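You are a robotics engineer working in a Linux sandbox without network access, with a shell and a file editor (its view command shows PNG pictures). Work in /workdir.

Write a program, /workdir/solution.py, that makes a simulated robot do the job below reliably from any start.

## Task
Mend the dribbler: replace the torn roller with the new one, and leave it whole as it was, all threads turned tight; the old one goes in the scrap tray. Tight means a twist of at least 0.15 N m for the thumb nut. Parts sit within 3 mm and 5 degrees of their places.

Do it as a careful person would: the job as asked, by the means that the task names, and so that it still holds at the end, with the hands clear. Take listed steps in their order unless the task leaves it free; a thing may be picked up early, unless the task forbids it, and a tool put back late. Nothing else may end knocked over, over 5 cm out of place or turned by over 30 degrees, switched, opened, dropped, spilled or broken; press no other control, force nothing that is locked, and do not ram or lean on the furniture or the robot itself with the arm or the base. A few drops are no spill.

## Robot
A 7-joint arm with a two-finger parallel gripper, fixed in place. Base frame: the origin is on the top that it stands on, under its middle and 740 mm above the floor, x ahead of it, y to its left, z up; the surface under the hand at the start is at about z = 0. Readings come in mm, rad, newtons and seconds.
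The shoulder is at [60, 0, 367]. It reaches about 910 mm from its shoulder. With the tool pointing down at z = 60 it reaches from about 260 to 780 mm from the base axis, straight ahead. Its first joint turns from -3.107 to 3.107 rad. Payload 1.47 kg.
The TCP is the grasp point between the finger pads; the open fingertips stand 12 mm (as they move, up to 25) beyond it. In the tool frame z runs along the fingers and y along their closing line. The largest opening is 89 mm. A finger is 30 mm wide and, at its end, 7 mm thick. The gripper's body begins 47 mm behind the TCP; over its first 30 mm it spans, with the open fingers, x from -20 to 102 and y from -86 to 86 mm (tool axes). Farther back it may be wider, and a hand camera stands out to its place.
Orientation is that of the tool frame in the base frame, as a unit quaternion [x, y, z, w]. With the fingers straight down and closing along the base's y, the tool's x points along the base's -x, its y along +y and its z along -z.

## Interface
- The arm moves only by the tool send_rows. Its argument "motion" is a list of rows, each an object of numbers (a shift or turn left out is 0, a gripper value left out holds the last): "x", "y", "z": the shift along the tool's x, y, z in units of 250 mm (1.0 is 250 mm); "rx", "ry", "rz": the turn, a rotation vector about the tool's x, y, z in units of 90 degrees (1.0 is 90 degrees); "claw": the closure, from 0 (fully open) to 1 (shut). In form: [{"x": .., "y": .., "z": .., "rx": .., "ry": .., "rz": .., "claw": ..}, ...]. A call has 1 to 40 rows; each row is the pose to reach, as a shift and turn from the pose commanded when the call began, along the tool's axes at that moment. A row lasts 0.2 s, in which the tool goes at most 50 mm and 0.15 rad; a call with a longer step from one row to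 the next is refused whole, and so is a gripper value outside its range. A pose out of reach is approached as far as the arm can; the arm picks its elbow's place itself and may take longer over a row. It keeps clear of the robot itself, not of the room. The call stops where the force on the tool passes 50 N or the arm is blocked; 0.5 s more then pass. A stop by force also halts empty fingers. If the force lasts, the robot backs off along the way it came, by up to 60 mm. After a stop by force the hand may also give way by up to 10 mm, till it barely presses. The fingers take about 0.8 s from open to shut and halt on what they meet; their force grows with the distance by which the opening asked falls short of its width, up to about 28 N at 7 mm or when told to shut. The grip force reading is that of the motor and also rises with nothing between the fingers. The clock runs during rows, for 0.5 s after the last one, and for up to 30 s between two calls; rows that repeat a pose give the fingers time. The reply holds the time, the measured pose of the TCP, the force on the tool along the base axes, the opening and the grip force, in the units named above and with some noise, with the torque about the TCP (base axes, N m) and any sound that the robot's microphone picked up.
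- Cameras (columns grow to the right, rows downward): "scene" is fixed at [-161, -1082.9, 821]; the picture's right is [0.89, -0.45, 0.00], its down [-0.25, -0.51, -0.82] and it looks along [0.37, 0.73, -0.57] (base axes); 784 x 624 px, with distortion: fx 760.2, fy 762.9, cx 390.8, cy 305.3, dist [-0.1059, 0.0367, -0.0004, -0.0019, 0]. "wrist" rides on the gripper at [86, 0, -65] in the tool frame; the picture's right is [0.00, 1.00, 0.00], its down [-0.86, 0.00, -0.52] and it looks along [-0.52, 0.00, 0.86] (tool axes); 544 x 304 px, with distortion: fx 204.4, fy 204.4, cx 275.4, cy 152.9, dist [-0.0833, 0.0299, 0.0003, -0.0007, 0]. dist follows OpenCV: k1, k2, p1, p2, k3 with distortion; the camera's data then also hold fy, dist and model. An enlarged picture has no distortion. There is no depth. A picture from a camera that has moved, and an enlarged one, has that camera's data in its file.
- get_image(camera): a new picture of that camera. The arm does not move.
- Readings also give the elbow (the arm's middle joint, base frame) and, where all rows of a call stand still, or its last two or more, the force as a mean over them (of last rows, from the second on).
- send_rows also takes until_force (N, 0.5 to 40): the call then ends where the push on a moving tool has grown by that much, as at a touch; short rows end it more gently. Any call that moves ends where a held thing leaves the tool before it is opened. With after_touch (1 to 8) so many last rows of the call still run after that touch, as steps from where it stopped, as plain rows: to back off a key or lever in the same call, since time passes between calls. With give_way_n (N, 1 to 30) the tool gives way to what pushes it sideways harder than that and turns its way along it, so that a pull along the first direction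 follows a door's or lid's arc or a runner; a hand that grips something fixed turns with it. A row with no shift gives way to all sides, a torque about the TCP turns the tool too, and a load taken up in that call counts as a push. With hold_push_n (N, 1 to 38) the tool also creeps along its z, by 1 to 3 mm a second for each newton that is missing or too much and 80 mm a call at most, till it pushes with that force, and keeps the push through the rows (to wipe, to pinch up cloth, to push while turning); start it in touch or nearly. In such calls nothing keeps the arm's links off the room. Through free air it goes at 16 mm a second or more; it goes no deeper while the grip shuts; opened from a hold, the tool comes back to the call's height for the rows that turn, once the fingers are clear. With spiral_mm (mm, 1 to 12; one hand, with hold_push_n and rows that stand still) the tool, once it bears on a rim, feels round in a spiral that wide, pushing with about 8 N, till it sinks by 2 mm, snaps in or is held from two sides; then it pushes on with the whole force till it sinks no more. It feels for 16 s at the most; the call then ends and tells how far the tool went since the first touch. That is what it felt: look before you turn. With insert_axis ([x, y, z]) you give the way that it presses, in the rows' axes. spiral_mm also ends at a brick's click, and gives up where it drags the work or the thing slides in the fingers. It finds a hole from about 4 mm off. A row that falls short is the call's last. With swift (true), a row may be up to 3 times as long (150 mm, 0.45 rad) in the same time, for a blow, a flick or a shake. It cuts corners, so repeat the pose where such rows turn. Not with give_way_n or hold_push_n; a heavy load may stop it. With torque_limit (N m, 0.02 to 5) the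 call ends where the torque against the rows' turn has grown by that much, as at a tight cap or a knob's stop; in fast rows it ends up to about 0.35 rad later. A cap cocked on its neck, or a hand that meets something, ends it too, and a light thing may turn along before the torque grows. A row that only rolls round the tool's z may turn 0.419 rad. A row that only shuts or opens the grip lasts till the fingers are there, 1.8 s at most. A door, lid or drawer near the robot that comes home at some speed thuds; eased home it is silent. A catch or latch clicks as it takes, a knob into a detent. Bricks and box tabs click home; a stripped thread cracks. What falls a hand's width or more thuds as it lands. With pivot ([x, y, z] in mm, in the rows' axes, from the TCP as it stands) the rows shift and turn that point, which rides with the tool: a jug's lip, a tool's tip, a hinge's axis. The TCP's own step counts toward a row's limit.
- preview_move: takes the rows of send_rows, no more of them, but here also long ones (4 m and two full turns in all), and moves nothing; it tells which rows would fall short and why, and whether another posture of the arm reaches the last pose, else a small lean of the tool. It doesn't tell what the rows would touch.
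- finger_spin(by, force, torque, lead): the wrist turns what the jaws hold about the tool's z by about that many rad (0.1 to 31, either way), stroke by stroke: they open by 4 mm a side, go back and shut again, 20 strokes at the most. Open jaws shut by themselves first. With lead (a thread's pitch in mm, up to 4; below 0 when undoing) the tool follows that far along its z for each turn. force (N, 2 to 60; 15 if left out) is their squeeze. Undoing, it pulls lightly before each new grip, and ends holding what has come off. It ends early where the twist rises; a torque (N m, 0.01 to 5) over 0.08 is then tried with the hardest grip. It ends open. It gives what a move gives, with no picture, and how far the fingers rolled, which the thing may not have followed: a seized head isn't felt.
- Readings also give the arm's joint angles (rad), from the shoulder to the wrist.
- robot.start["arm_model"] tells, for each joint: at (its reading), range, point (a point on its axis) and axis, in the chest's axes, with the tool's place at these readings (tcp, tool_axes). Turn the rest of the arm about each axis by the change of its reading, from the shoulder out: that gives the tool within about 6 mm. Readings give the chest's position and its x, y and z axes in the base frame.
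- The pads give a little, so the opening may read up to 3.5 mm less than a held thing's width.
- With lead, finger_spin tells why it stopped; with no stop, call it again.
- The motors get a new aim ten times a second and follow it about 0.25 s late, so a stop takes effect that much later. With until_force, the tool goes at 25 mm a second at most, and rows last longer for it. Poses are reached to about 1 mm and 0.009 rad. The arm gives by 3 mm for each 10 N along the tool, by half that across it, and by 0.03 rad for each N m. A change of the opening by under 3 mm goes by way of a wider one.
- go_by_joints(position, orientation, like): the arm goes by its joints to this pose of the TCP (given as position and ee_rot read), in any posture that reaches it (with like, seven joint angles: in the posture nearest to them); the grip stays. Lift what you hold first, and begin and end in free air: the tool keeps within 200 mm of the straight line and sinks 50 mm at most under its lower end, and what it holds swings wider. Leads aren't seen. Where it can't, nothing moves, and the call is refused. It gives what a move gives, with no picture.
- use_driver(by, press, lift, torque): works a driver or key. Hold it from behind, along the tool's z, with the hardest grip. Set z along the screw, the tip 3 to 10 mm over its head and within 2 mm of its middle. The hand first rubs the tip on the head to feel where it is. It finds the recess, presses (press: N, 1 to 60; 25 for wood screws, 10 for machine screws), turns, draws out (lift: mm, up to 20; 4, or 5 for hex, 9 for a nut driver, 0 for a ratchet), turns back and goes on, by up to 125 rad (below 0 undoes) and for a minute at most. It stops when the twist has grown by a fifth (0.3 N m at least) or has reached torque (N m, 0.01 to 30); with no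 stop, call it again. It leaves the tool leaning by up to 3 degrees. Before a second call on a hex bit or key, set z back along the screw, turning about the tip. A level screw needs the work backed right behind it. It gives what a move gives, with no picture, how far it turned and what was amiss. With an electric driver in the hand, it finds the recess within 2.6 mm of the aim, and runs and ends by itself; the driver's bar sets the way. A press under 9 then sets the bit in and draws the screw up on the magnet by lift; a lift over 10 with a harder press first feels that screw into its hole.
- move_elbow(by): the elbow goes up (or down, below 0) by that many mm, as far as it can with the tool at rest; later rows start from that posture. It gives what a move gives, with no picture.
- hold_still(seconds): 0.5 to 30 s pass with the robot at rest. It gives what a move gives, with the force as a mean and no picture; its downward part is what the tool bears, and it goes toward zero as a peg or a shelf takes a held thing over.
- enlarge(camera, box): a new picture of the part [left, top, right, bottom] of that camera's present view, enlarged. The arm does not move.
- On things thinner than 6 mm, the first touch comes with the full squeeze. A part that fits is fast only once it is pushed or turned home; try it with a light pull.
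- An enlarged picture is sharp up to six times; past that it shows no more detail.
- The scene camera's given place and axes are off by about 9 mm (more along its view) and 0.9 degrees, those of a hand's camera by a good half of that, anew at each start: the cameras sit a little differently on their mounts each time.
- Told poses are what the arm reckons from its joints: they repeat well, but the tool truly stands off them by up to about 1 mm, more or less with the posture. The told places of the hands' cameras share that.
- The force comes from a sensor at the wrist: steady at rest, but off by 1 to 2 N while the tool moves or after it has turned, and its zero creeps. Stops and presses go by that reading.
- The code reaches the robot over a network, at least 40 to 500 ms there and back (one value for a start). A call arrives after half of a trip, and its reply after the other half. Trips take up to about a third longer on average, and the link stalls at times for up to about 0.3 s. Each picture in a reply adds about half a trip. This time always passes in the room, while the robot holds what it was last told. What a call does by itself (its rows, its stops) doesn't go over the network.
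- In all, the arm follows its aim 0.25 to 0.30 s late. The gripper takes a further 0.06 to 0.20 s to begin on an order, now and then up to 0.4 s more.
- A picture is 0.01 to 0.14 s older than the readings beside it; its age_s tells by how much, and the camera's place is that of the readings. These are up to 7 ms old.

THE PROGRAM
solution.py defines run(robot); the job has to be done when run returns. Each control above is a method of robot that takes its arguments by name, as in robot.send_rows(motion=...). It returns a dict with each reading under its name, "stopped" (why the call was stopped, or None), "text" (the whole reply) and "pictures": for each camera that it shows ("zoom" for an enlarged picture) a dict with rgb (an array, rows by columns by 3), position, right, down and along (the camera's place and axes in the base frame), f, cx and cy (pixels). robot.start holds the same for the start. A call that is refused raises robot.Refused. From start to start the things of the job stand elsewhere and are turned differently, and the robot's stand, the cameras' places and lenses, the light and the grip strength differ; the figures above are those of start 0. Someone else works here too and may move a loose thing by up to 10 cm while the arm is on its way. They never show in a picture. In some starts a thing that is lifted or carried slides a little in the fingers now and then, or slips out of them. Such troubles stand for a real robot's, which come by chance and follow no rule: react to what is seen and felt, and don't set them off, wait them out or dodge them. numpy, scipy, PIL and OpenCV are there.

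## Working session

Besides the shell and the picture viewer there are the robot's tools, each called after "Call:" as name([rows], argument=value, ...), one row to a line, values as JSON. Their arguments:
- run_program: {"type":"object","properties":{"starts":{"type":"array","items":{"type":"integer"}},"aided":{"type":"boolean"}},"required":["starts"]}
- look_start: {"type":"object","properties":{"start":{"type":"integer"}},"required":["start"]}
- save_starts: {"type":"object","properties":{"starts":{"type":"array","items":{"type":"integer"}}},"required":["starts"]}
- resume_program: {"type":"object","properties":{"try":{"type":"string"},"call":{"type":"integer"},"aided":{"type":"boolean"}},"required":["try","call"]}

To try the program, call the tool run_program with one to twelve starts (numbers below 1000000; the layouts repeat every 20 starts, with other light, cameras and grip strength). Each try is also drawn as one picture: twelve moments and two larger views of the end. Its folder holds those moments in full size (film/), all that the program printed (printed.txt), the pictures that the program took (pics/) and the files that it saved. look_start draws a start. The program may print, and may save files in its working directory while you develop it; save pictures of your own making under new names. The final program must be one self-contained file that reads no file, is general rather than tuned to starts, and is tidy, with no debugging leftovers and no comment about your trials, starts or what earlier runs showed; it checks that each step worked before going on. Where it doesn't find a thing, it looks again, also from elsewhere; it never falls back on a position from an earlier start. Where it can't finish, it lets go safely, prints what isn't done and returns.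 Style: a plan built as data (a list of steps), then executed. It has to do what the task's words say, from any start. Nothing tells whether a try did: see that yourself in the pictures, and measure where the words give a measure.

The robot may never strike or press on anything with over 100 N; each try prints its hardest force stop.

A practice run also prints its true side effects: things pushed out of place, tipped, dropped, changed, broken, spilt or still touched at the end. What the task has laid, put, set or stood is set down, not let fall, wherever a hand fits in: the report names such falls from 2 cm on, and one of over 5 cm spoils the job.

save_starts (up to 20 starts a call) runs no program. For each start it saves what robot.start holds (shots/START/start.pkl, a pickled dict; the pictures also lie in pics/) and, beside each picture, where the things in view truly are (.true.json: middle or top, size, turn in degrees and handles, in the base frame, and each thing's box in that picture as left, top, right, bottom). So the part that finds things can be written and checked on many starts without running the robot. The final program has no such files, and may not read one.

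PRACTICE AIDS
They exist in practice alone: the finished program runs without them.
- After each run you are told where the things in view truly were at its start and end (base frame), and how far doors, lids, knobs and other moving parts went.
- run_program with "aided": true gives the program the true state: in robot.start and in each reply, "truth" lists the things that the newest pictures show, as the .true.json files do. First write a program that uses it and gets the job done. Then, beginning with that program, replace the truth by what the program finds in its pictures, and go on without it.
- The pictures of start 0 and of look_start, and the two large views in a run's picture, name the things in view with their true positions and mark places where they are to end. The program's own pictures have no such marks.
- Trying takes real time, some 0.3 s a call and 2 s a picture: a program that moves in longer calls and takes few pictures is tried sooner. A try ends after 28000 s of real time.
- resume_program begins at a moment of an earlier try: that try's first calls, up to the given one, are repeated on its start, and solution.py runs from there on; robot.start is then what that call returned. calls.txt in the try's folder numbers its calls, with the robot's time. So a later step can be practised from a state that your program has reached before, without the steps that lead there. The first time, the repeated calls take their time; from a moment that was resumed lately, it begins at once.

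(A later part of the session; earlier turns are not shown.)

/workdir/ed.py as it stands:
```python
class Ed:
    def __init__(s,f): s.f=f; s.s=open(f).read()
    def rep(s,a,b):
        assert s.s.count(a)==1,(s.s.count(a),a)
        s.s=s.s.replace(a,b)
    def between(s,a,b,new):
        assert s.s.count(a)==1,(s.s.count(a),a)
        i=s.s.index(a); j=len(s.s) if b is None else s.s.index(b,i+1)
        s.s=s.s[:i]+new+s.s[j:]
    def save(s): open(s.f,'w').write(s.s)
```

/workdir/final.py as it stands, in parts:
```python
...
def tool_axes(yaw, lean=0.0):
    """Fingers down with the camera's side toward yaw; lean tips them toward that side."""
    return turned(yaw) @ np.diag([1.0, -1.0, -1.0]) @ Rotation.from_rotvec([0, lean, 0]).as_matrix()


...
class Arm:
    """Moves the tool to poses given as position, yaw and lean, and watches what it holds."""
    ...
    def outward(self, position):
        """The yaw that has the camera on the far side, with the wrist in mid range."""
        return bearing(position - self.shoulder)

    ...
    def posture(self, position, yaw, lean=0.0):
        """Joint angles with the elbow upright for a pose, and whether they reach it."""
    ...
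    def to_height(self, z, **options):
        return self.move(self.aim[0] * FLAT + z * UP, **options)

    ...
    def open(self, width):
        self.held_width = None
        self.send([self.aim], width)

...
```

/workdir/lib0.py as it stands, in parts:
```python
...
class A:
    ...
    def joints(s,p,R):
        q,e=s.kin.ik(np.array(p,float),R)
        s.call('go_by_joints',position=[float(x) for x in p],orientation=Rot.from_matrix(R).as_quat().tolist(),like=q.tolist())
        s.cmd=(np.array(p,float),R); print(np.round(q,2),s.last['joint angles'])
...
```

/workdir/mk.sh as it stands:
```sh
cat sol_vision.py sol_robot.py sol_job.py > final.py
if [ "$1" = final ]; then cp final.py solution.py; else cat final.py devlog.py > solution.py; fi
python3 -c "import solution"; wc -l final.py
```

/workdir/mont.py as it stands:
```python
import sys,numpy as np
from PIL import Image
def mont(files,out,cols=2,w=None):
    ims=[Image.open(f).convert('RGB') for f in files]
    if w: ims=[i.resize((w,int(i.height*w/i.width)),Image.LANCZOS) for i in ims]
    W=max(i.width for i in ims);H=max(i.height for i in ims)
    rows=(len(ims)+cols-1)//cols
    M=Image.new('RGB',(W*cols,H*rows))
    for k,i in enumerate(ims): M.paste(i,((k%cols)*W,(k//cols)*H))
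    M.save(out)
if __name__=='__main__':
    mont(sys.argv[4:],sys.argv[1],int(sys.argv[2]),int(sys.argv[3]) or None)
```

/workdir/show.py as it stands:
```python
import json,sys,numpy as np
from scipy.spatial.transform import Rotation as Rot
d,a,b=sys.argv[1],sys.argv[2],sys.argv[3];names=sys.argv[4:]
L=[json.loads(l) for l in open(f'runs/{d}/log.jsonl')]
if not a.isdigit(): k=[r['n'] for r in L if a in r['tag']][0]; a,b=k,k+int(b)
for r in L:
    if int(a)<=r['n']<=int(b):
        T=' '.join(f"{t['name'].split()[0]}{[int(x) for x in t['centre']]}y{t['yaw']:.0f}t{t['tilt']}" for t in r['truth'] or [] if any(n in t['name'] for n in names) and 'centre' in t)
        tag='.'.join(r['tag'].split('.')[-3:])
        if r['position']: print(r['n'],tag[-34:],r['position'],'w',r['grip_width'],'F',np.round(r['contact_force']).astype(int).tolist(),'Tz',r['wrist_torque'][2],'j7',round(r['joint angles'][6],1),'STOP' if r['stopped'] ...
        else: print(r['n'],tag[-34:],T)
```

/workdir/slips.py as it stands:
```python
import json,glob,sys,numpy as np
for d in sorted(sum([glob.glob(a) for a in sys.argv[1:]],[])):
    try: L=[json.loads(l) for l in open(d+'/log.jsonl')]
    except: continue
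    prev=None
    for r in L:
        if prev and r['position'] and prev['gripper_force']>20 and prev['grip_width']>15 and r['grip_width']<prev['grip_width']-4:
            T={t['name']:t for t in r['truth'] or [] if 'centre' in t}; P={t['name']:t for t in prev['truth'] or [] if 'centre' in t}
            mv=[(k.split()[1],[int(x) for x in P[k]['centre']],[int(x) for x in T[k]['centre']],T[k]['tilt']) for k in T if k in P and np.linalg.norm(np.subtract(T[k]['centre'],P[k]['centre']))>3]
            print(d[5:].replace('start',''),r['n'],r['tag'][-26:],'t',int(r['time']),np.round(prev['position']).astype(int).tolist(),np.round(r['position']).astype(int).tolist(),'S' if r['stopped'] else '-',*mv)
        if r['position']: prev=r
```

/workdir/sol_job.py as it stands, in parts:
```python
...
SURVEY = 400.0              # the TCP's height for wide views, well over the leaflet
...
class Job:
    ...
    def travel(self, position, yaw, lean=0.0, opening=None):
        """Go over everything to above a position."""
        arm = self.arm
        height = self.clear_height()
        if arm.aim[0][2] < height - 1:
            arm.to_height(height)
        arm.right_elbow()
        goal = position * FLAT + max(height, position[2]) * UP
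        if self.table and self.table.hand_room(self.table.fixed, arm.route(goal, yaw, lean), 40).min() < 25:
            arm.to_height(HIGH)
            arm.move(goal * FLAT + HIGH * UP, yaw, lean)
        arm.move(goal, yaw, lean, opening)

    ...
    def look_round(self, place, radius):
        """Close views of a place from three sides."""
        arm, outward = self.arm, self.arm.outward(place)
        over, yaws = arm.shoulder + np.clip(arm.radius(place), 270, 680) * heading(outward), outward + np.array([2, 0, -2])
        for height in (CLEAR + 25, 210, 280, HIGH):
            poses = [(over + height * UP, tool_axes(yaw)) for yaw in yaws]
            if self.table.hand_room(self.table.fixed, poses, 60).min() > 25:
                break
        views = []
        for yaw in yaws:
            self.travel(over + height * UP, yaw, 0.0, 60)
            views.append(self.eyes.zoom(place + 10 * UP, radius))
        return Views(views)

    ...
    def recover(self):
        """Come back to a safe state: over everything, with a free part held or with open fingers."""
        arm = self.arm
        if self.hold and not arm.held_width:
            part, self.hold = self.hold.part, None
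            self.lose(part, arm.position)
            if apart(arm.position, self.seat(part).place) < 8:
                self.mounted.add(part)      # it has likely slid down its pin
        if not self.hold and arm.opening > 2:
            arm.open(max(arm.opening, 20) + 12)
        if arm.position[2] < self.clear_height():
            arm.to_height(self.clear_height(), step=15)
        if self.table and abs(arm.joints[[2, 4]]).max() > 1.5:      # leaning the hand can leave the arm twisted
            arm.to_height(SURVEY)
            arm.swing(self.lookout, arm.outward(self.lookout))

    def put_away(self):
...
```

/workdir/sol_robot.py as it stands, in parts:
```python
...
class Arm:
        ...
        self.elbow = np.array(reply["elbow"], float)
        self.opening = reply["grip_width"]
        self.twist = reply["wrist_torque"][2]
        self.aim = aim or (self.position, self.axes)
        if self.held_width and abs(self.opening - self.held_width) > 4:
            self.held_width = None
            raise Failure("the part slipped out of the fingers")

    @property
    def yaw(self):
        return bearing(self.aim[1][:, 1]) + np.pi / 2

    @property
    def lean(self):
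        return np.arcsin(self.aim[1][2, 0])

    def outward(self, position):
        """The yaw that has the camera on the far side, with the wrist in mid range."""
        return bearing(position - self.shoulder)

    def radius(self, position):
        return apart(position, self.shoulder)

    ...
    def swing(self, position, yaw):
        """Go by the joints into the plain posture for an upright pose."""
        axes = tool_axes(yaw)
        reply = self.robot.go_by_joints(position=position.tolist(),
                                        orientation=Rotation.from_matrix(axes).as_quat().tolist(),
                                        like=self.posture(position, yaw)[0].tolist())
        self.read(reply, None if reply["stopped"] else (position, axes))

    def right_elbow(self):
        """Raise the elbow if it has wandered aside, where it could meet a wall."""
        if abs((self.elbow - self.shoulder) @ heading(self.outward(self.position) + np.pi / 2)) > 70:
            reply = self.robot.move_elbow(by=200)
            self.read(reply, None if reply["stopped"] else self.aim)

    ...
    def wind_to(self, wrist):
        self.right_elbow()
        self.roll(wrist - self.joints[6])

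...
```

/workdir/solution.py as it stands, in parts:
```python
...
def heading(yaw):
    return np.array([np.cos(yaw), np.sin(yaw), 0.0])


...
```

```bash
cd /workdir; cat > jj.py <<'E'
import json,sys,numpy as np
from scipy.spatial.transform import Rotation as R
for l in open(f'runs/{sys.argv[1]}/log.jsonl'):
    r=json.loads(l)
    if int(sys.argv[2])<=r['n']<=int(sys.argv[3]) and r['joint angles']: 
        a=R.from_quat(r['ee_rot']).as_matrix()
        print(r['n'],r['tag'][-30:],np.round(r['joint angles'],2),r['position'],'lean',round(np.arcsin(a[2,0]),2),'yaw',round(np.arctan2(a[1,1],a[0,1])+np.pi/2,2),'w',r['grip_width'])
E
python3 jj.py 036_start597 668 700; python3 jj.py 036_start597 760 767; python3 jj.py 036_start583 696 722;  python3 show.py 036_start592 300 342 torn | cut -c1-150 | grep -v look_round
```

```text
668 e._e.examine.look_round.travel [ 1.02  0.23 -1.28  2.53  0.41  0.59  1.7 ] [427.4, -110.1, 153.2] lean 0.0 yaw 3.99 w 60.1
670 ake.take_loose._e.true_of.rest [ 1.02  0.23 -1.28  2.53  0.41  0.59  1.7 ] [427.2, -109.8, 153.0] lean 0.0 yaw 3.99 w 60.1
671 ake.take_loose.approach.travel [ 0.17  0.34 -0.93  2.77 -1.23 -0.74  0.46] [419.1, -108.9, 152.5] lean 0.59 yaw 0.16 w 71.9
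672 ake.take_loose.approach.travel [-0.14  0.7  -0.79  2.39 -1.65 -1.23  0.24] [415.9, -108.4, 153.1] lean 0.74 yaw 0.77 w 71.9
674 bring.take.take_loose.approach [-0.24  0.94 -0.65  2.33 -1.47 -1.25  0.06] [415.5, -109.3, 74.7] lean 0.74 yaw 0.77 w 71.9
676 bring.take.take_loose.approach [-0.24  0.94 -0.65  2.33 -1.47 -1.25  0.06] [415.5, -109.3, 75.0] lean 0.74 yaw 0.77 w 71.9
677 ose.close_on.feel_to.to_height [-0.29  1.05 -0.58  2.28 -1.4  -1.25 -0.  ] [415.5, -109.5, 37.3] lean 0.74 yaw 0.77 w 71.9
678 .take.take_loose.close_on.grip [-0.29  1.05 -0.58  2.28 -1.4  -1.25 -0.01] [415.1, -109.7, 37.7] lean 0.75 yaw 0.77 w 56.1
680 take.take_loose.lift.to_height [-0.14  0.71 -0.79  2.38 -1.65 -1.24  0.25] [416.8, -109.2, 152.1] lean 0.74 yaw 0.77 w 56.1
681 ake.take_loose.set_down.travel [ 0.65  0.64 -1.04  2.78  0.7  -0.27  0.61] [313.7, -320.8, 152.1] lean 0.74 yaw -1.54 w 56.1
682 .take_loose.set_down.to_height [ 0.24  0.88 -0.63  2.68  0.54 -0.52  0.89] [313.0, -319.9, 58.8] lean 0.74 yaw -1.54 w 56.1
683 ose.set_down.feel_to.to_height [ 0.18  0.99 -0.56  2.62  0.53 -0.58  0.94] [312.7, -320.4, 26.8] lean 0.74 yaw -1.54 w 56.1
684 .take.take_loose.set_down.open [ 0.18  1.   -0.56  2.62  0.53 -0.58  0.94] [312.7, -320.4, 26.8] lean 0.74 yaw -1.55 w 71.6
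685 .take_loose.set_down.to_height [ 0.27  0.84 -0.66  2.7   0.55 -0.5   0.86] [312.9, -319.7, 70.1] lean 0.74 yaw -1.54 w 71.6
686 ne.look_round.travel.to_height [ 0.67  0.64 -1.06  2.79  0.7  -0.26  0.61] [313.9, -320.3, 154.9] lean 0.74 yaw -1.54 w 71.6
687 .look_round.travel.right_elbow [ 0.13  0.44 -0.47  2.64  1.32 -0.52 -0.09] [314.8, -320.7, 154.6] lean 0.74 yaw -1.54 w 71.6
688 e._e.examine.look_round.travel [-0.72  0.59 -0.34  1.8  -2.81 -0.84  1.05] [314.4, -331.6, 154.6] lean 0.07 yaw 0.85 w 59.7
689 e._e.examine.look_round.travel [-0.61  0.6  -0.44  1.8  -2.83 -0.83  0.86] [314.4, -332.5, 154.9] lean -0.0 yaw 1.09 w 59.7
691 e._e.examine.look_round.travel [-0.23  0.8  -1.02  1.86 -2.33 -0.98  2.44] [314.0, -332.6, 154.8] lean -0.02 yaw -0.92 w 59.7
693 .look_round.travel.right_elbow [-0.5   0.63 -0.59  1.81 -2.7  -0.85  2.75] [314.1, -332.6, 155.0] lean -0.02 yaw -0.91 w 59.7
694 e._e.examine.look_round.travel [-0.02  1.57 -1.66  1.96 -1.62 -1.65  3.06] [315.1, -331.5, 155.6] lean 0.0 yaw 4.39 w 59.7
695 recover.open [-0.02  1.57 -1.66  1.96 -1.62 -1.65  3.06] [314.9, -331.6, 155.6] lean -0.0 yaw 4.38 w 71.6
696 recover.to_height [-0.03  1.4  -1.73  1.92 -1.79 -1.66  3.07] [311.9, -332.0, 225.4] lean -0.0 yaw 4.39 w 71.6
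697 recover.open [-0.03  1.4  -1.73  1.92 -1.79 -1.66  3.07] [312.0, -332.2, 224.4] lean -0.0 yaw 4.39 w 83.5
698 recover.to_height [-0.02  1.33 -1.74  1.92 -1.84 -1.65  3.06] [310.4, -330.8, 247.3] lean -0.0 yaw 4.39 w 83.5
699 .look_round.travel.right_elbow [-0.02  1.33 -1.74  1.92 -1.84 -1.65  3.06] [310.4, -330.8, 247.1] lean -0.0 yaw 4.39 w 83.5
700 e._e.examine.look_round.travel [-0.18  0.83 -1.11  1.87 -2.27 -1.03  0.78] [315.3, -334.3, 166.9] lean -0.0 yaw 0.7 w 59.7
760 .look_round.travel.right_elbow [-0.55  0.6  -0.52  1.82 -2.75 -0.82  2.79] [316.4, -333.4, 155.1] lean -0.0 yaw -0.92 w 59.7
761 e._e.examine.look_round.travel [-0.02  1.57 -1.66  1.96 -1.6  -1.65  3.06] [316.5, -332.5, 155.1] lean 0.0 yaw 4.38 w 59.7
762 recover.open [-0.02  1.57 -1.66  1.96 -1.6  -1.65  3.06] [316.3, -332.6, 155.1] lean 0.0 yaw 4.38 w 71.6
763 recover.to_height [-0.03  1.42 -1.72  1.93 -1.76 -1.66  3.06] [314.1, -332.2, 214.0] lean -0.0 yaw 4.39 w 71.6
764 recover.open [-0.03  1.42 -1.72  1.93 -1.76 -1.66  3.06] [314.0, -332.0, 212.9] lean -0.0 yaw 4.39 w 83.5
765 recover.to_height [-0.02  1.36 -1.74  1.92 -1.82 -1.65  3.06] [311.2, -332.3, 237.5] lean 0.0 yaw 4.39 w 83.5
766 withdraw.open [-0.02  1.36 -1.74  1.92 -1.82 -1.65  3.06] [311.4, -332.3, 237.5] lean 0.0 yaw 4.39 w 88.4
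767 withdraw.to_height [-0.02  1.35 -1.76  1.91 -1.84 -1.66  3.05] [309.9, -331.3, 248.1] lean 0.0 yaw 4.4 w 88.4
697 .look_round.travel.right_elbow [ 2.47  0.15 -1.86  2.46  0.22  0.74 -0.17] [389.1, 226.8, 209.8] lean -0.0 yaw 0.6 w 59.6
698 e._e.examine.look_round.travel [ 2.23  0.56 -1.66  2.42  0.73  0.92  1.46] [388.8, 226.4, 209.8] lean 0.0 yaw -1.4 w 59.6
700 ake.take_loose._e.true_of.rest [ 2.23  0.56 -1.66  2.42  0.73  0.92  1.46] [388.7, 226.4, 209.7] lean 0.0 yaw -1.4 w 59.6
701 se.approach.travel.right_elbow [ 2.37  0.23 -1.77  2.46  0.33  0.76  1.75] [389.0, 226.6, 209.6] lean 0.0 yaw -1.4 w 59.6
702 ake.take_loose.approach.travel [ 1.27  0.13 -0.86  2.82 -0.74 -0.35  0.49] [385.5, 233.5, 154.9] lean 0.5 yaw 0.71 w 39.6
704 e._e.examine.look_round.travel [ 0.98  0.42 -0.54  1.69 -2.9  -1.1   0.93] [409.6, 231.9, 280.5] lean 0.0 yaw 2.58 w 59.6
706 e._e.examine.look_round.travel [ 1.32  0.58 -1.06  1.72 -2.6  -1.17  2.67] [409.6, 231.5, 280.2] lean -0.0 yaw 0.58 w 59.6
708 .look_round.travel.right_elbow [ 1.06  0.44 -0.65  1.7  -2.85 -1.11  2.88] [409.6, 231.7, 280.2] lean -0.0 yaw 0.58 w 59.6
709 e._e.examine.look_round.travel [ 1.48  1.24 -1.75  1.84 -1.93 -1.65  3.06] [408.8, 230.9, 279.4] lean 0.0 yaw -0.32 w 59.6
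710 recover.open [ 1.48  1.24 -1.75  1.84 -1.93 -1.65  3.06] [408.8, 230.7, 279.2] lean 0.0 yaw -0.32 w 71.6
711 recover.to_height [ 1.47  1.23 -1.77  1.83 -1.95 -1.66  3.06] [408.7, 228.5, 288.2] lean 0.0 yaw -0.32 w 71.6
712 recover.open [ 1.47  1.23 -1.77  1.82 -1.95 -1.66  3.06] [408.9, 228.6, 289.2] lean 0.0 yaw -0.32 w 83.5
713 recover.to_height [ 1.48  1.19 -1.77  1.82 -1.98 -1.65  3.06] [408.5, 226.7, 300.1] lean 0.01 yaw -0.32 w 83.5
714 .look_round.travel.right_elbow [ 1.48  1.19 -1.77  1.82 -1.98 -1.65  3.06] [408.5, 226.7, 300.0] lean 0.01 yaw -0.32 w 83.5
715 e._e.examine.look_round.travel [ 1.38  0.64 -1.19  1.73 -2.5  -1.22  0.95] [409.9, 230.8, 283.0] lean 0.01 yaw 2.2 w 59.6
716 e._e.examine.look_round.travel [ 1.33  0.6  -1.09  1.72 -2.57 -1.19  0.64] [409.6, 230.7, 279.9] lean 0.01 yaw 2.58 w 59.6
718 .look_round.travel.right_elbow [ 1.12  0.47 -0.75  1.7  -2.78 -1.12  0.83] [409.5, 230.9, 280.1] lean 0.01 yaw 2.58 w 59.6
719 e._e.examine.look_round.travel [ 1.4   0.68 -1.24  1.74 -2.46 -1.23  2.54] [409.8, 230.9, 280.3] lean 0.0 yaw 0.58 w 59.6
721 .look_round.travel.right_elbow [ 1.14  0.47 -0.77  1.7  -2.78 -1.12  2.82] [409.5, 231.0, 280.2] lean -0.0 yaw 0.58 w 59.6
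722 e._e.examine.look_round.travel [ 1.47  1.24 -1.75  1.83 -1.94 -1.65  3.06] [409.1, 230.3, 280.0] lean -0.0 yaw -0.32 w 59.6
300 take_mounted.lift.to_height [420.8, -250.1, 189.1] w 19.8 F [0, 0, 0] Tz 0.0 j7 0.3  torn[421, -250, 158]y-45t0 
301 drop [275.0, -233.8, 189.1] w 19.8 F [0, 0, 0] Tz 0.0 j7 -0.2  torn[274, -232, 158]y-42t4 
302 drop [208.0, -227.1, 189.1] w 33.9 F [0, 0, 0] Tz 0.0 j7 -0.4  torn[268, -234, 32]y-42t0 ['heard: thud']
303 drop [207.9, -226.8, 189.2] w 33.9 F [0, 0, 0] Tz 0.0 j7 -0.4  torn[268, -233, 32]y-42t0 
304 drop.true_of.rest [208.1, -226.9, 189.3] w 33.9 F [0, 0, 0] Tz -0.01 j7 -0.4  torn[268, -233, 32]y-42t0 
311 overview.travel.right_elbow [208.1, -226.7, 154.8] w 60.2 F [1, -1, 0] Tz 0.01 j7 1.7  torn[268, -233, 32]y-42t0 
312 new_things.overview.travel [440.5, -246.9, 400.4] w 89.0 F [0, 0, 0] Tz 0.01 j7 -0.0  torn[268, -233, 32]y-42t0 
313 new_things.overview.rest [440.5, -246.7, 400.1] w 89.0 F [0, 0, 0] Tz 0.0 j7 -0.0  torn[268, -233, 32]y-42t0 
314 new_things.overview.look torn[268, -233, 32]y-42t0
315 new_things.overview.travel [440.4, -247.2, 400.3] w 89.0 F [0, 0, 0] Tz 0.0 j7 -0.2  torn[268, -233, 32]y-42t0 
316 new_things.overview.rest [440.1, -247.0, 400.1] w 89.0 F [0, 0, 0] Tz 0.01 j7 -0.2  torn[268, -233, 32]y-42t0 
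317 new_things.overview.look torn[268, -233, 32]y-42t0
324 _e.true_of.rest [261.0, -229.8, 154.6] w 60.2 F [1, 0, 0] Tz 0.01 j7 1.8  torn[268, -233, 32]y-42t0 
325 take_loose.approach.travel [268.4, -233.0, 155.1] w 35.8 F [0, 0, 0] Tz 0.0 j7 -0.1  torn[268, -233, 32]y-42t0 
326 approach.sight.zoom torn[268, -233, 32]y-42t0
327 take.take_loose.approach [268.3, -232.2, 101.8] w 35.8 F [0, 0, 0] Tz 0.0 j7 0.0  torn[268, -233, 32]y-42t0 
328 approach.sight.zoom torn[268, -233, 32]y-42t0
329 take.take_loose.approach [267.0, -232.4, 101.9] w 35.8 F [0, 0, 0] Tz 0.0 j7 0.0  torn[268, -233, 32]y-42t0 
330 close_on.feel_to.to_height [267.5, -232.9, 63.3] w 35.8 F [0, 0, 0] Tz 0.0 j7 0.2  torn[268, -233, 32]y-42t0 
331 take_loose.close_on.grip [267.5, -232.8, 63.2] w 19.8 F [0, 0, 0] Tz 0.0 j7 0.2  torn[268, -233, 32]y-42t1 
332 take_loose.sight.zoom torn[268, -233, 32]y-42t1
333 take_loose.lift.to_height [267.6, -232.6, 189.7] w 19.8 F [0, 0, 0] Tz 0.0 j7 -0.1  torn[268, -233, 159]y-42t1 
334 search.view_from_above.travel [249.0, -270.7, 300.1] w 19.8 F [0, 0, 0] Tz 0.0 j7 -0.1  torn[247, -268, 269]y-49t7 
335 search.view_from_above.look torn[247, -268, 269]y-49t7
336 scrap.set_down.travel [218.3, -231.7, 189.4] w 19.8 F [0, 0, 0] Tz 0.01 j7 -0.1  torn[219, -232, 158]y-49t1 
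337 scrap.set_down.to_height [218.3, -231.5, 98.8] w 19.8 F [0, 0, 0] Tz 0.0 j7 -0.0  torn[219, -232, 68]y-49t1 
338 set_down.feel_to.to_height [218.4, -231.4, 63.0] w 19.8 F [0, 0, 2] Tz 0.01 j7 0.2 STOP torn[219, -232, 32]y-49t1 
339 scrap.set_down.open [218.4, -231.4, 62.9] w 35.8 F [0, 0, 0] Tz 0.0 j7 0.2  torn[219, -232, 32]y-49t0 
340 scrap.set_down.to_height [218.4, -230.7, 110.2] w 35.8 F [0, 0, 0] Tz 0.01 j7 -0.1  torn[219, -232, 32]y-49t0 
341 view_from_above.travel.to_height [218.9, -230.5, 155.1] w 35.8 F [0, 0, 0] Tz 0.0 j7 -0.1  torn[219, -232, 32]y-49t0 
342 search.view_from_above.travel [246.3, -271.9, 300.1] w 35.8 F [0, 0, 0] Tz -0.01 j7 -0.1  torn[219, -232, 32]y-49t0 
```

```bash
cd /workdir; grep -nE "^ *(68[6-9]|69[0-1])\b" runs/036_start597/calls.txt | cut -c1-150; cat final.py > solution.py; cat >> solution.py <<'E'

def run(robot):
    a=Arm.__new__(Arm)
    import pickle
    s=robot.start
    print([k for k in s if k not in('pictures','text')])
    a=Arm(robot); print(np.round(a.joints,2),a.position)
    a.to_height(400); print(np.round(a.joints,2),a.position)
    p=np.array([473.,-91,400])
    try:
        r=robot.go_by_joints(position=p.tolist(),orientation=Rotation.from_matrix(tool_axes(a.outward(p))).as_quat().tolist(),like=a.posture(p,a.outward(p))[0].tolist())
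        print(r['text'])
    except robot.Refused as e: print('refused',e)
E
```

```text
686:686 1351.2 s send_rows
687:687 1352.9 s move_elbow
688:688 1357.7 s send_rows
689:689 1358.8 s send_rows
690:690 1358.8 s enlarge
691:691 1362.7 s send_rows
```

Call:
resume_program(try="036_start597", call=689, aided=true)

```text
start 597: the program ran to its end; ended at 1365 s after 2 calls; force stops 0; side effects: none; picture: runs/037_start597/film.png
truly, at the start (base frame, mm): new roller middle [320.0, -121.0, 28.0], turned -169.0 degrees; drive gear middle [456.0, -74.0, 84.0], turned -45.0 degrees; side plate middle [473.0, -91.0, 98.0], turned -45.0 degrees; thumb nut middle [490.0, -108.0, 104.0], turned -45.0 degrees; torn roller middle [456.0, -74.0, 49.0], turned -45.0 degrees; scrap tray top [343.0, 71.0, 4.0], turned -45.0 degrees; leaflet middle [567.0, 104.0, 133.0], turned -42.0 degrees; scrap tray middle [343.0, 71.0, 15.0], turned -45.0 degrees
truly, at the end (base frame, mm): new roller middle [313.0, -332.0, 10.0], turned 92.0 degrees; drive gear middle [508.0, -272.0, 7.0], turned 91.0 degrees; side plate middle [360.0, -187.0, 8.0], turned -44.0 degrees; thumb nut middle [413.0, -202.0, 8.0], turned 34.0 degrees; torn roller middle [340.0, 78.0, 32.0], turned -150.0 degrees; scrap tray top [343.0, 71.0, 4.0], turned -45.0 degrees; leaflet middle [567.0, 104.0, 133.0], turned -42.0 degrees; scrap tray middle [343.0, 71.0, 15.0], turned -45.0 degrees
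['stopped', 'time', 'position', 'ee_rot', 'contact_force', 'wrist_torque', 'grip_width', 'gripper_force', 'joint angles', 'elbow', "joints allow a turn about the tool's z of", 'chest position', 'chest axes', 'truth', 'arm_model']
[-0.61  0.6  -0.44  1.8  -2.83 -0.83  0.86] [ 314.5 -332.5  154.8]
[-0.47  0.37 -0.64  1.43 -2.92 -1.41  0.95] [ 313.7 -331.6  400.7]
time: 1365.0
position: [472.9, -90.5, 399.8]
ee_rot: [0.994, -0.109, -0.001, 0.001]
contact_force: [0.5, 1.0, -1.3]
wrist_torque: [-0.12, 0.08, 0.0]
grip_width: 59.7
gripper_force: 0.1
joint angles: [-0.176, -0.188, -0.035, 2.033, -0.009, 1.299, 0.01]
elbow: [55.9, -1.0, 664.8]
chest position: [-0.1, 0.0, 367.1]
chest axes: [[1.0, 0.0, 0.0], [0.0, 1.0, 0.0], [0.0, 0.0, 1.0]]
```

```bash
cd /workdir; cat > e24.py <<'E'
from ed import Ed
j=Ed('sol_job.py')
j.rep('''        if self.table and abs(arm.joints[[2, 4]]).max() > 1.5:      # leaning the hand can leave the arm twisted
            arm.to_height(SURVEY)
            arm.swing(self.lookout, arm.outward(self.lookout))
''','')
j.rep('''            arm.to_height(height)
        arm.right_elbow()
''','''            arm.to_height(height)
        if arm.twisted:
            arm.wind_to(np.clip(arm.joints[6], -2, 2))
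            arm.to_height(SURVEY)
            arm.swing(self.lookout, arm.outward(self.lookout))
        arm.right_elbow()
''')
j.rep('''        over, yaws = arm.shoulder + np.clip(arm.radius(place), 270, 680) * heading(outward), outward + np.array([2, 0, -2])
''','''        over = arm.shoulder + np.clip(arm.radius(place), 270, 680) * heading(outward)
        yaws = outward + np.array([2, 0, -2])
''')
j.save()
r=Ed('sol_robot.py')
r.rep('''    def outward(self, position):
''','''    @property
    def twisted(self):
        """Whether the upper arm or the forearm has rolled round, as a far lean of the tool can make them."""
        return abs(self.joints[[2, 4]]).max() > 2.1

    def outward(self, position):
''')
r.save()
E
python3 e24.py; sh mk.sh; cat devdrop.py >> solution.py; awk 'length>120{print FILENAME":"FNR": "length}' sol_*.py
```

```text
1561 final.py
```

Call:
run_program(starts=[597,562,568,576], aided=true)

```text
start 597: the program ran to its end; ended at 1646 s after 841 calls; force stops 0; side effects: dribbler nut on the floor; picture: runs/038_start597/film.png
truly, at the start (base frame, mm): new roller middle [320.0, -121.0, 28.0], turned -169.0 degrees; drive gear middle [456.0, -74.0, 84.0], turned -45.0 degrees; side plate middle [473.0, -91.0, 98.0], turned -45.0 degrees; thumb nut middle [490.0, -108.0, 104.0], turned -45.0 degrees; torn roller middle [456.0, -74.0, 49.0], turned -45.0 degrees; scrap tray top [343.0, 71.0, 4.0], turned -45.0 degrees; leaflet middle [567.0, 104.0, 133.0], turned -42.0 degrees; scrap tray middle [343.0, 71.0, 15.0], turned -45.0 degrees
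truly, at the end (base frame, mm): new roller middle [456.0, -74.0, 49.0], turned -66.0 degrees; drive gear middle [456.0, -74.0, 84.0], turned -21.0 degrees; side plate middle [474.0, -91.0, 98.0], turned -45.0 degrees; torn roller middle [346.0, 74.0, 32.0], turned 135.0 degrees; scrap tray top [343.0, 71.0, 4.0], turned -45.0 degrees; scrap tray middle [343.0, 71.0, 15.0], turned -45.0 degrees; leaflet middle [567.0, 104.0, 133.0], turned -42.0 degrees

DROP thumb n 107 [(180, [166, -177, 7])]; ex 1 [180] 129; ex 1 [180] 152; ex 2 [90] 172; ex 2 [90] 196; ex 0 [0] 218; 
DROP side n 244 [(101, [-78, -288, 11])]; ex 3 [101] 267; ex 3 [101] 291; ex 0 [0] 311; 
DROP drive n 337 [(0, [-26, -109, 6])]; ex 0 [0] 358; 
DROP torn n 384 [(90, [-81, 97, 9])]; ex 1 [90] 405; ex 1 [90] 427; ex 0 [0] 449; 
DROP new n 480 [(0, [-55, -68, 27])]; ex 0 [0] 500; 
DROP drive n 532 [(0, [-39, -123, 6])]; ex 0 [0] 553; ex 0 [0] 601; 
DROP side n 613 [(0, [39, -118, 7])]; ex 0 [0] 633; ex 0 [0] 656; 
DROP thumb n 686 [(90, [-719, -751, -727])]; start the thumb nut on its thread: a pose is out of reach
ex P [90] 770; ex P [90] 801; start the thumb nut on its thread: a pose is out of reach
start the thumb nut on its thread: a pose is out of reach
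start the thumb nut on its thread: a pose is out of reach
start the thumb nut on its thread: a pose is out of reach
start the thumb nut on its thread: a pose is out of reach
Not done: start the thumb nut on its thread; run the thumb nut down; tighten the thumb nut; check the dribbler with the hand clear
t 1645.7 calls 841

start 562: the program ran to its end; ended at 3628 s after 1698 calls; force stops 0; side effects: dribbler nut on the floor; picture: runs/038_start562/film.png
truly, at the start (base frame, mm): new roller middle [294.0, -248.0, 28.0], turned -167.0 degrees; drive gear middle [230.0, -425.0, 84.0], turned 90.0 degrees; side plate middle [230.0, -401.0, 98.0], turned 90.0 degrees; thumb nut middle [230.0, -377.0, 104.0], turned 90.0 degrees; torn roller middle [230.0, -425.0, 49.0], turned 90.0 degrees; scrap tray top [304.0, -597.0, 4.0], turned 117.0 degrees; leaflet middle [-36.0, -467.0, 133.0], turned 98.0 degrees
truly, at the end (base frame, mm): new roller middle [230.0, -425.0, 49.0], turned -115.0 degrees; drive gear middle [230.0, -425.0, 84.0], turned 65.0 degrees; side plate middle [230.0, -401.0, 98.0], turned 90.0 degrees; torn roller middle [301.0, -592.0, 32.0], turned 119.0 degrees; scrap tray top [304.0, -598.0, 4.0], turned 117.0 degrees; leaflet middle [-36.0, -467.0, 133.0], turned 98.0 degrees

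DROP thumb n 106 [(90, [-20, -35, 24])]; ex 2 [90] 127; ex 2 [90] 154; ex 0 [0] 175; 
DROP side n 200 [(0, [-32, -247, 8])]; ex 0 [0] 222; 
DROP drive n 248 [(180, [-12, 138, 7])]; ex 1 [180] 269; ex 1 [180] 295; ex 2 [90] 315; ex 0 [0] 336; 
DROP torn n 362 [(0, [-90, -27, 28])]; ex 0 [0] 384; 
DROP new n 415 [(90, [-84, 113, 10])]; ex 1 [90] 437; ex 1 [90] 463; ex 0 [0] 484; 
DROP drive n 514 [(0, [23, 75, 7])]; ex 0 [0] 534; 
DROP side n 563 [(169, [141, 110, 5])]; ex 2 [169] 586; ex 2 [169] 609; ex 0 [0] 630; 
DROP thumb n 659 [(90, [-876, -523, -702])]; ex P [90] 679; ex P [90] 703; ex P [90] 729; ex P [90] 752; ex P [90] 775; ex P [90] 802; ex P [90] 829; start the thumb nut on its thread: the fingers closed to 0 mm instead of 24 mm
ex P [90] 859; ex P [90] 882; ex P [90] 918; start the thumb nut on its thread: the thumb nut is not in sight
start the thumb nut on its thread: the fingers closed to 4 mm instead of 24 mm
ex P [] 1036; ex P [] 1058; ex P [] 1083; ex P [] 1106; ex P [] 1129; ex P [] 1155; ex P [] 1182; ex P [] 1206; ex P [] 1230; start the thumb nut on its thread: the thumb nut cannot be got upright in the fingers
ex P [] 1258; ex P [] 1285; ex P [] 1309; ex P [] 1333; ex P [] 1357; ex P [] 1380; ex P [] 1403; ex P [] 1430; ex P [] 1457; start the thumb nut on its thread: the thumb nut cannot be got upright in the fingers
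ex P [] 1485; ex P [] 1512; ex P [] 1538; ex P [] 1563; ex P [] 1587; ex P [] 1614; ex P [] 1641; ex P [] 1667; ex P [] 1691; start the thumb nut on its thread: the thumb nut cannot be got upright in the fingers
Not done: start the thumb nut on its thread; run the thumb nut down; tighten the thumb nut; check the dribbler with the hand clear
t 3628.0 calls 1698

start 568: the program ran to its end; ended at 1893 s after 940 calls; force stops 1, the hardest at 50 N; side effects: none; picture: runs/038_start568/film.png
truly, at the start (base frame, mm): new roller middle [194.0, -470.0, 28.0], turned -135.0 degrees; drive gear middle [170.0, -325.0, 84.0], turned -90.0 degrees; side plate middle [170.0, -349.0, 98.0], turned -90.0 degrees; thumb nut middle [170.0, -373.0, 104.0], turned -90.0 degrees; torn roller middle [170.0, -325.0, 49.0], turned -90.0 degrees; scrap tray top [176.0, -166.0, 4.0], turned -79.0 degrees
truly, at the end (base frame, mm): new roller middle [170.0, -325.0, 49.0], turned -2.0 degrees; drive gear middle [170.0, -325.0, 84.0], turned -77.0 degrees; side plate middle [170.0, -349.0, 98.0], turned -90.0 degrees; thumb nut middle [170.0, -373.0, 104.0], turned -63.0 degrees; torn roller middle [198.0, -195.0, 32.0], turned 113.0 degrees; scrap tray top [176.0, -166.0, 4.0], turned -79.0 degrees; scrap tray middle [176.0, -166.0, 15.0], turned -79.0 degrees; leaflet middle [451.0, -329.0, 133.0], turned -103.0 degrees

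DROP thumb n 107 [(180, [59, -95, 8])]; ex 1 [180] 127; ex 1 [180] 150; ex 2 [90] 170; ex 2 [90] 207; ex 0 [0] 229; 
DROP side n 255 [(0, [-98, -75, 8])]; ex 0 [0] 278; 
DROP drive n 303 [(0, [-50, -115, 7])]; ex 0 [0] 326; ex 0 [0] 353; 
DROP torn n 378 [(0, [-92, 5, 28])]; ex 0 [0] 402; 
DROP new n 434 [(90, [-11, 151, 10])]; ex 1 [90] 459; ex 1 [90] 481; ex 0 [0] 501; 
DROP drive n 530 [(180, [-37, -143, 7])]; ex 1 [180] 552; ex 1 [180] 576; fit the drive gear: the arm was stopped: stopped in row 9: the force on the tool passed its limit at 50 N (the readings are from after the stop); the commanded pose is now the measured one
ex 2 [90] 595; ex 2 [90] 618; ex 0 [0] 639; 
DROP side n 668 [(169, [148, 40, 5])]; ex 2 [169] 693; ex 2 [169] 718; ex 0 [0] 738; 
DROP thumb n 771 [(51, [-109, -275, 11])]; ex 3 [51] 792; ex 3 [52] 815; ex 0 [0] 835; The dribbler is mended and the torn roller is in the scrap tray.
t 1893.3 calls 940

start 576: the program ran to its end; ended at 2670 s after 1263 calls; force stops 0; side effects: dribbler nut on the floor; roller torn was dropped, not set down; picture: runs/038_start576/film.png
truly, at the start (base frame, mm): new roller middle [648.0, -145.0, 28.0], turned -27.0 degrees; drive gear middle [456.0, -145.0, 84.0], turned -45.0 degrees; side plate middle [473.0, -162.0, 98.0], turned -45.0 degrees; thumb nut middle [490.0, -179.0, 104.0], turned -45.0 degrees; torn roller middle [456.0, -145.0, 49.0], turned -45.0 degrees; scrap tray top [404.0, 1.0, 4.0], turned -21.0 degrees; leaflet middle [587.0, 115.0, 133.0], turned -47.0 degrees; scrap tray middle [404.0, 1.0, 15.0], turned -21.0 degrees
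truly, at the end (base frame, mm): new roller middle [457.0, -145.0, 49.0], turned -32.0 degrees; drive gear middle [457.0, -145.0, 84.0], turned -77.0 degrees; side plate middle [473.0, -162.0, 99.0], turned -45.0 degrees; torn roller middle [405.0, 3.0, 32.0], turned -168.0 degrees; scrap tray top [404.0, 1.0, 4.0], turned -20.0 degrees; leaflet middle [605.0, 120.0, 133.0], turned -51.0 degrees; scrap tray middle [404.0, 1.0, 15.0], turned -20.0 degrees

DROP thumb n 108 [(90, [-2, -112, 12])]; ex 2 [90] 129; ex 2 [90] 153; ex 0 [0] 175; 
DROP side n 201 [(0, [-105, -39, 8])]; ex 0 [0] 224; 
DROP drive n 251 [(0, [52, -165, 7])]; ex 0 [0] 272; 
DROP torn n 298 [(90, [-157, 95, 14])]; ex 1 [90] 318; put the torn roller in the scrap tray: the fingers met something on their way down to the torn roller
ex 1 [90] 334; ex 1 [90] 357; ex 0 [180] 379; ex 0 [0] 409; 
DROP new n 422 [(90, [109, 89, 10])]; ex 1 [90] 456; ex 1 [90] 480; ex 0 [0] 501; 
DROP drive n 531 [(0, [67, -73, 7])]; ex 0 [0] 555; 
DROP side n 585 [(169, [-173, -62, 5])]; ex 2 [169] 606; ex 2 [169] 629; ex 0 [0] 649; ex 0 [0] 689; 
DROP thumb n 701 [(90, [77, -371, 12])]; ex P [90] 745; ex P [90] 787; start the thumb nut on its thread: the thumb nut is not in sight
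start the thumb nut on its thread: the fingers closed to 4 mm instead of 24 mm
ex P [90] 903; start the thumb nut on its thread: the thumb nut is not in sight
start the thumb nut on its thread: the fingers closed to 4 mm instead of 24 mm
ex P [90] 1022; ex P [90] 1059; ex P [90] 1096; start the thumb nut on its thread: the fingers closed to 0 mm instead of 24 mm
ex P [90] 1144; ex P [90] 1184; ex P [90] 1210; ex P [90] 1253; start the thumb nut on its thread: a pose is out of reach
Not done: start the thumb nut on its thread; run the thumb nut down; tighten the thumb nut; check the dribbler with the hand clear
t 2670.1 calls 1263
```

```bash
cd /workdir; pk(){ ls runs/$1/p*look_round.zoom.png | awk -F/ -v a=$2 '{n=substr($3,2); sub(/_.*/,"",n); if(n+0<a) print n+0, $0}' | sort -n | tail -2 | head -1 | cut -d' ' -f2; }; python3 mont.py m.png 4 400 $(for n in 679 703 729 829 859 1036 1258; do pk 038_start562 $n; done) $(for n in 745 787 903 1022 1144 1253; do pk 038_start576 $n; done) $(pk 038_start597 770) $(pk 038_start597 801) $(pk 036_start583 700); python3 slips.py 2>&1 | tail -40 | cut -c1-170; python3 show.py 038_start568 576 586 drive | cut -c1-170; python3 jj.py 038_start597 716 745
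```

```text
576 _e.true_of.rest [-109.6, -324.6, 154.5] w 59.6 F [0, 0, 0] Tz -0.01 j7 2.0  drive[-111, -324, 7]y134t180 
577 turn_over.tip.travel [-105.3, -333.5, 154.6] w 52.4 F [0, 0, 0] Tz 0.0 j7 2.2  drive[-111, -324, 7]y134t180 
578 take_loose.turn_over.tip [-105.9, -333.0, 155.2] w 52.4 F [-1, -1, 2] Tz -0.11 j7 2.5  drive[-111, -324, 7]y134t180 
579 turn_over.tip.to_height [-105.3, -334.1, 48.2] w 52.4 F [0, -1, 1] Tz -0.09 j7 2.5  drive[-111, -324, 7]y134t180 
580 tip.feel_to.to_height [-105.8, -333.7, 24.0] w 52.8 F [0, 0, 1] Tz -0.01 j7 2.5 STOP drive[-111, -324, 7]y134t180 
581 turn_over.tip.shift [-106.1, -333.2, 25.1] w 52.4 F [0, 0, 0] Tz 0.0 j7 2.5  drive[-111, -324, 7]y134t180 
582 turn_over.tip.grip [-106.0, -333.3, 25.2] w 36.8 F [0, 0, 1] Tz -0.01 j7 2.5  drive[-111, -324, 7]y133t180 
583 turn_over.tip.to_height [-105.5, -333.1, 54.8] w 36.8 F [0, 0, 0] Tz -0.01 j7 2.5  drive[-110, -324, 36]y134t180 
584 take_loose.turn_over.tip [-105.6, -333.7, 55.5] w 36.8 F [0, 2, -1] Tz -0.08 j7 0.4  drive[-97, -351, 45]y-152t90 
585 tip.feel_to.to_height [-106.0, -333.4, 28.8] w 36.8 F [0, 0, 0] Tz 0.03 j7 0.2 STOP drive[-98, -350, 19]y-153t90 
586 recover.open [-106.6, -333.1, 28.7] w 48.9 F [0, 0, 0] Tz 0.02 j7 0.2  drive[-96, -349, 19]y-153t90 
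716 e._e.examine.look_round.travel [ 1.02 -0.05 -0.03  2.68  0.    0.52 -2.  ] [251.1, 293.2, 154.9] lean 0.0 yaw 3.0 w 59.7
718 e._e.examine.look_round.travel [ 0.91 -0.05  0.08  2.68  0.01  0.52 -0.01] [251.1, 293.1, 154.5] lean -0.0 yaw 0.99 w 59.7
720 e._e.examine.look_round.travel [ 0.8  -0.05  0.19  2.68  0.02  0.51  1.98] [251.5, 292.8, 154.3] lean -0.0 yaw -1.01 w 59.7
722 e._e.examine.look_round.travel [ 1.41 -2.01 -1.45  3.16 -1.44  2.01  1.88] [197.7, 94.7, 155.1] lean 0.0 yaw -0.45 w 59.7
723 recover.open [ 1.41 -2.01 -1.45  3.16 -1.44  2.01  1.88] [197.5, 94.9, 155.1] lean 0.0 yaw -0.45 w 71.6
724 .look_round.travel.right_elbow [ 1.41 -2.   -1.45  3.16 -1.44  2.    1.88] [197.6, 95.0, 155.1] lean 0.0 yaw -0.45 w 71.6
725 e._e.examine.look_round.travel [ 1.68 -1.65 -1.44  2.14 -1.57  1.72 -1.14] [516.2, -87.6, 154.5] lean -0.0 yaw 1.81 w 59.7
727 .look_round.travel.right_elbow [ 1.73 -0.87 -1.82  2.18 -1.05  1.03 -1.29] [515.8, -87.7, 154.5] lean -0.0 yaw 1.81 w 59.7
728 e._e.examine.look_round.travel [ 1.89 -0.56 -2.05  2.21 -0.72  0.8   0.51] [516.1, -87.7, 155.1] lean -0.01 yaw -0.19 w 59.7
730 .look_round.travel.right_elbow [ 2.24 -0.36 -2.43  2.24 -0.38  0.67  0.27] [516.1, -87.8, 154.8] lean -0.01 yaw -0.19 w 59.7
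731 e._e.examine.look_round.travel [ 2.43 -0.31 -2.62  2.25 -0.25  0.64  2.18] [516.0, -87.9, 154.6] lean -0.0 yaw 4.09 w 59.7
733 s.overview.travel.wind_to.roll [ 2.39 -0.31 -2.58  2.25 -0.28  0.64  2.02] [516.0, -87.4, 154.8] lean 0.0 yaw 4.27 w 59.7
734 ings.overview.travel.to_height [ 2.13  0.07 -2.35  1.89  0.06  1.31  1.78] [516.0, -87.0, 399.8] lean -0.0 yaw 4.27 w 59.7
735 w_things.overview.travel.swing [-0.16 -0.2  -0.02  2.04  0.    1.3   0.  ] [474.2, -74.5, 400.5] lean -0.0 yaw -0.18 w 59.7
736 ads.new_things.overview.travel [-0.16 -0.2  -0.02  2.04  0.    1.3   0.  ] [474.3, -74.5, 400.4] lean -0.0 yaw -0.18 w 88.4
737 leads.new_things.overview.rest [-0.16 -0.2  -0.02  2.04  0.    1.3   0.  ] [474.3, -74.5, 400.4] lean -0.0 yaw -0.18 w 88.4
739 ads.new_things.overview.travel [-0.16 -0.55 -0.02  2.52 -0.01  0.67  0.01] [474.4, -74.7, 400.7] lean 0.5 yaw -0.18 w 88.8
740 leads.new_things.overview.rest [-0.16 -0.55 -0.02  2.52 -0.01  0.67  0.01] [474.4, -74.7, 400.7] lean 0.5 yaw -0.18 w 88.4
742 e._e.examine.look_round.travel [-0.1  -0.16 -1.2   2.68 -0.29  0.54 -1.79] [166.7, -327.8, 154.9] lean -0.0 yaw 0.75 w 59.7
744 e._e.examine.look_round.travel [-0.39 -0.1  -0.89  2.69 -0.15  0.52  0.1 ] [166.6, -327.0, 154.6] lean -0.0 yaw -1.25 w 59.7
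```

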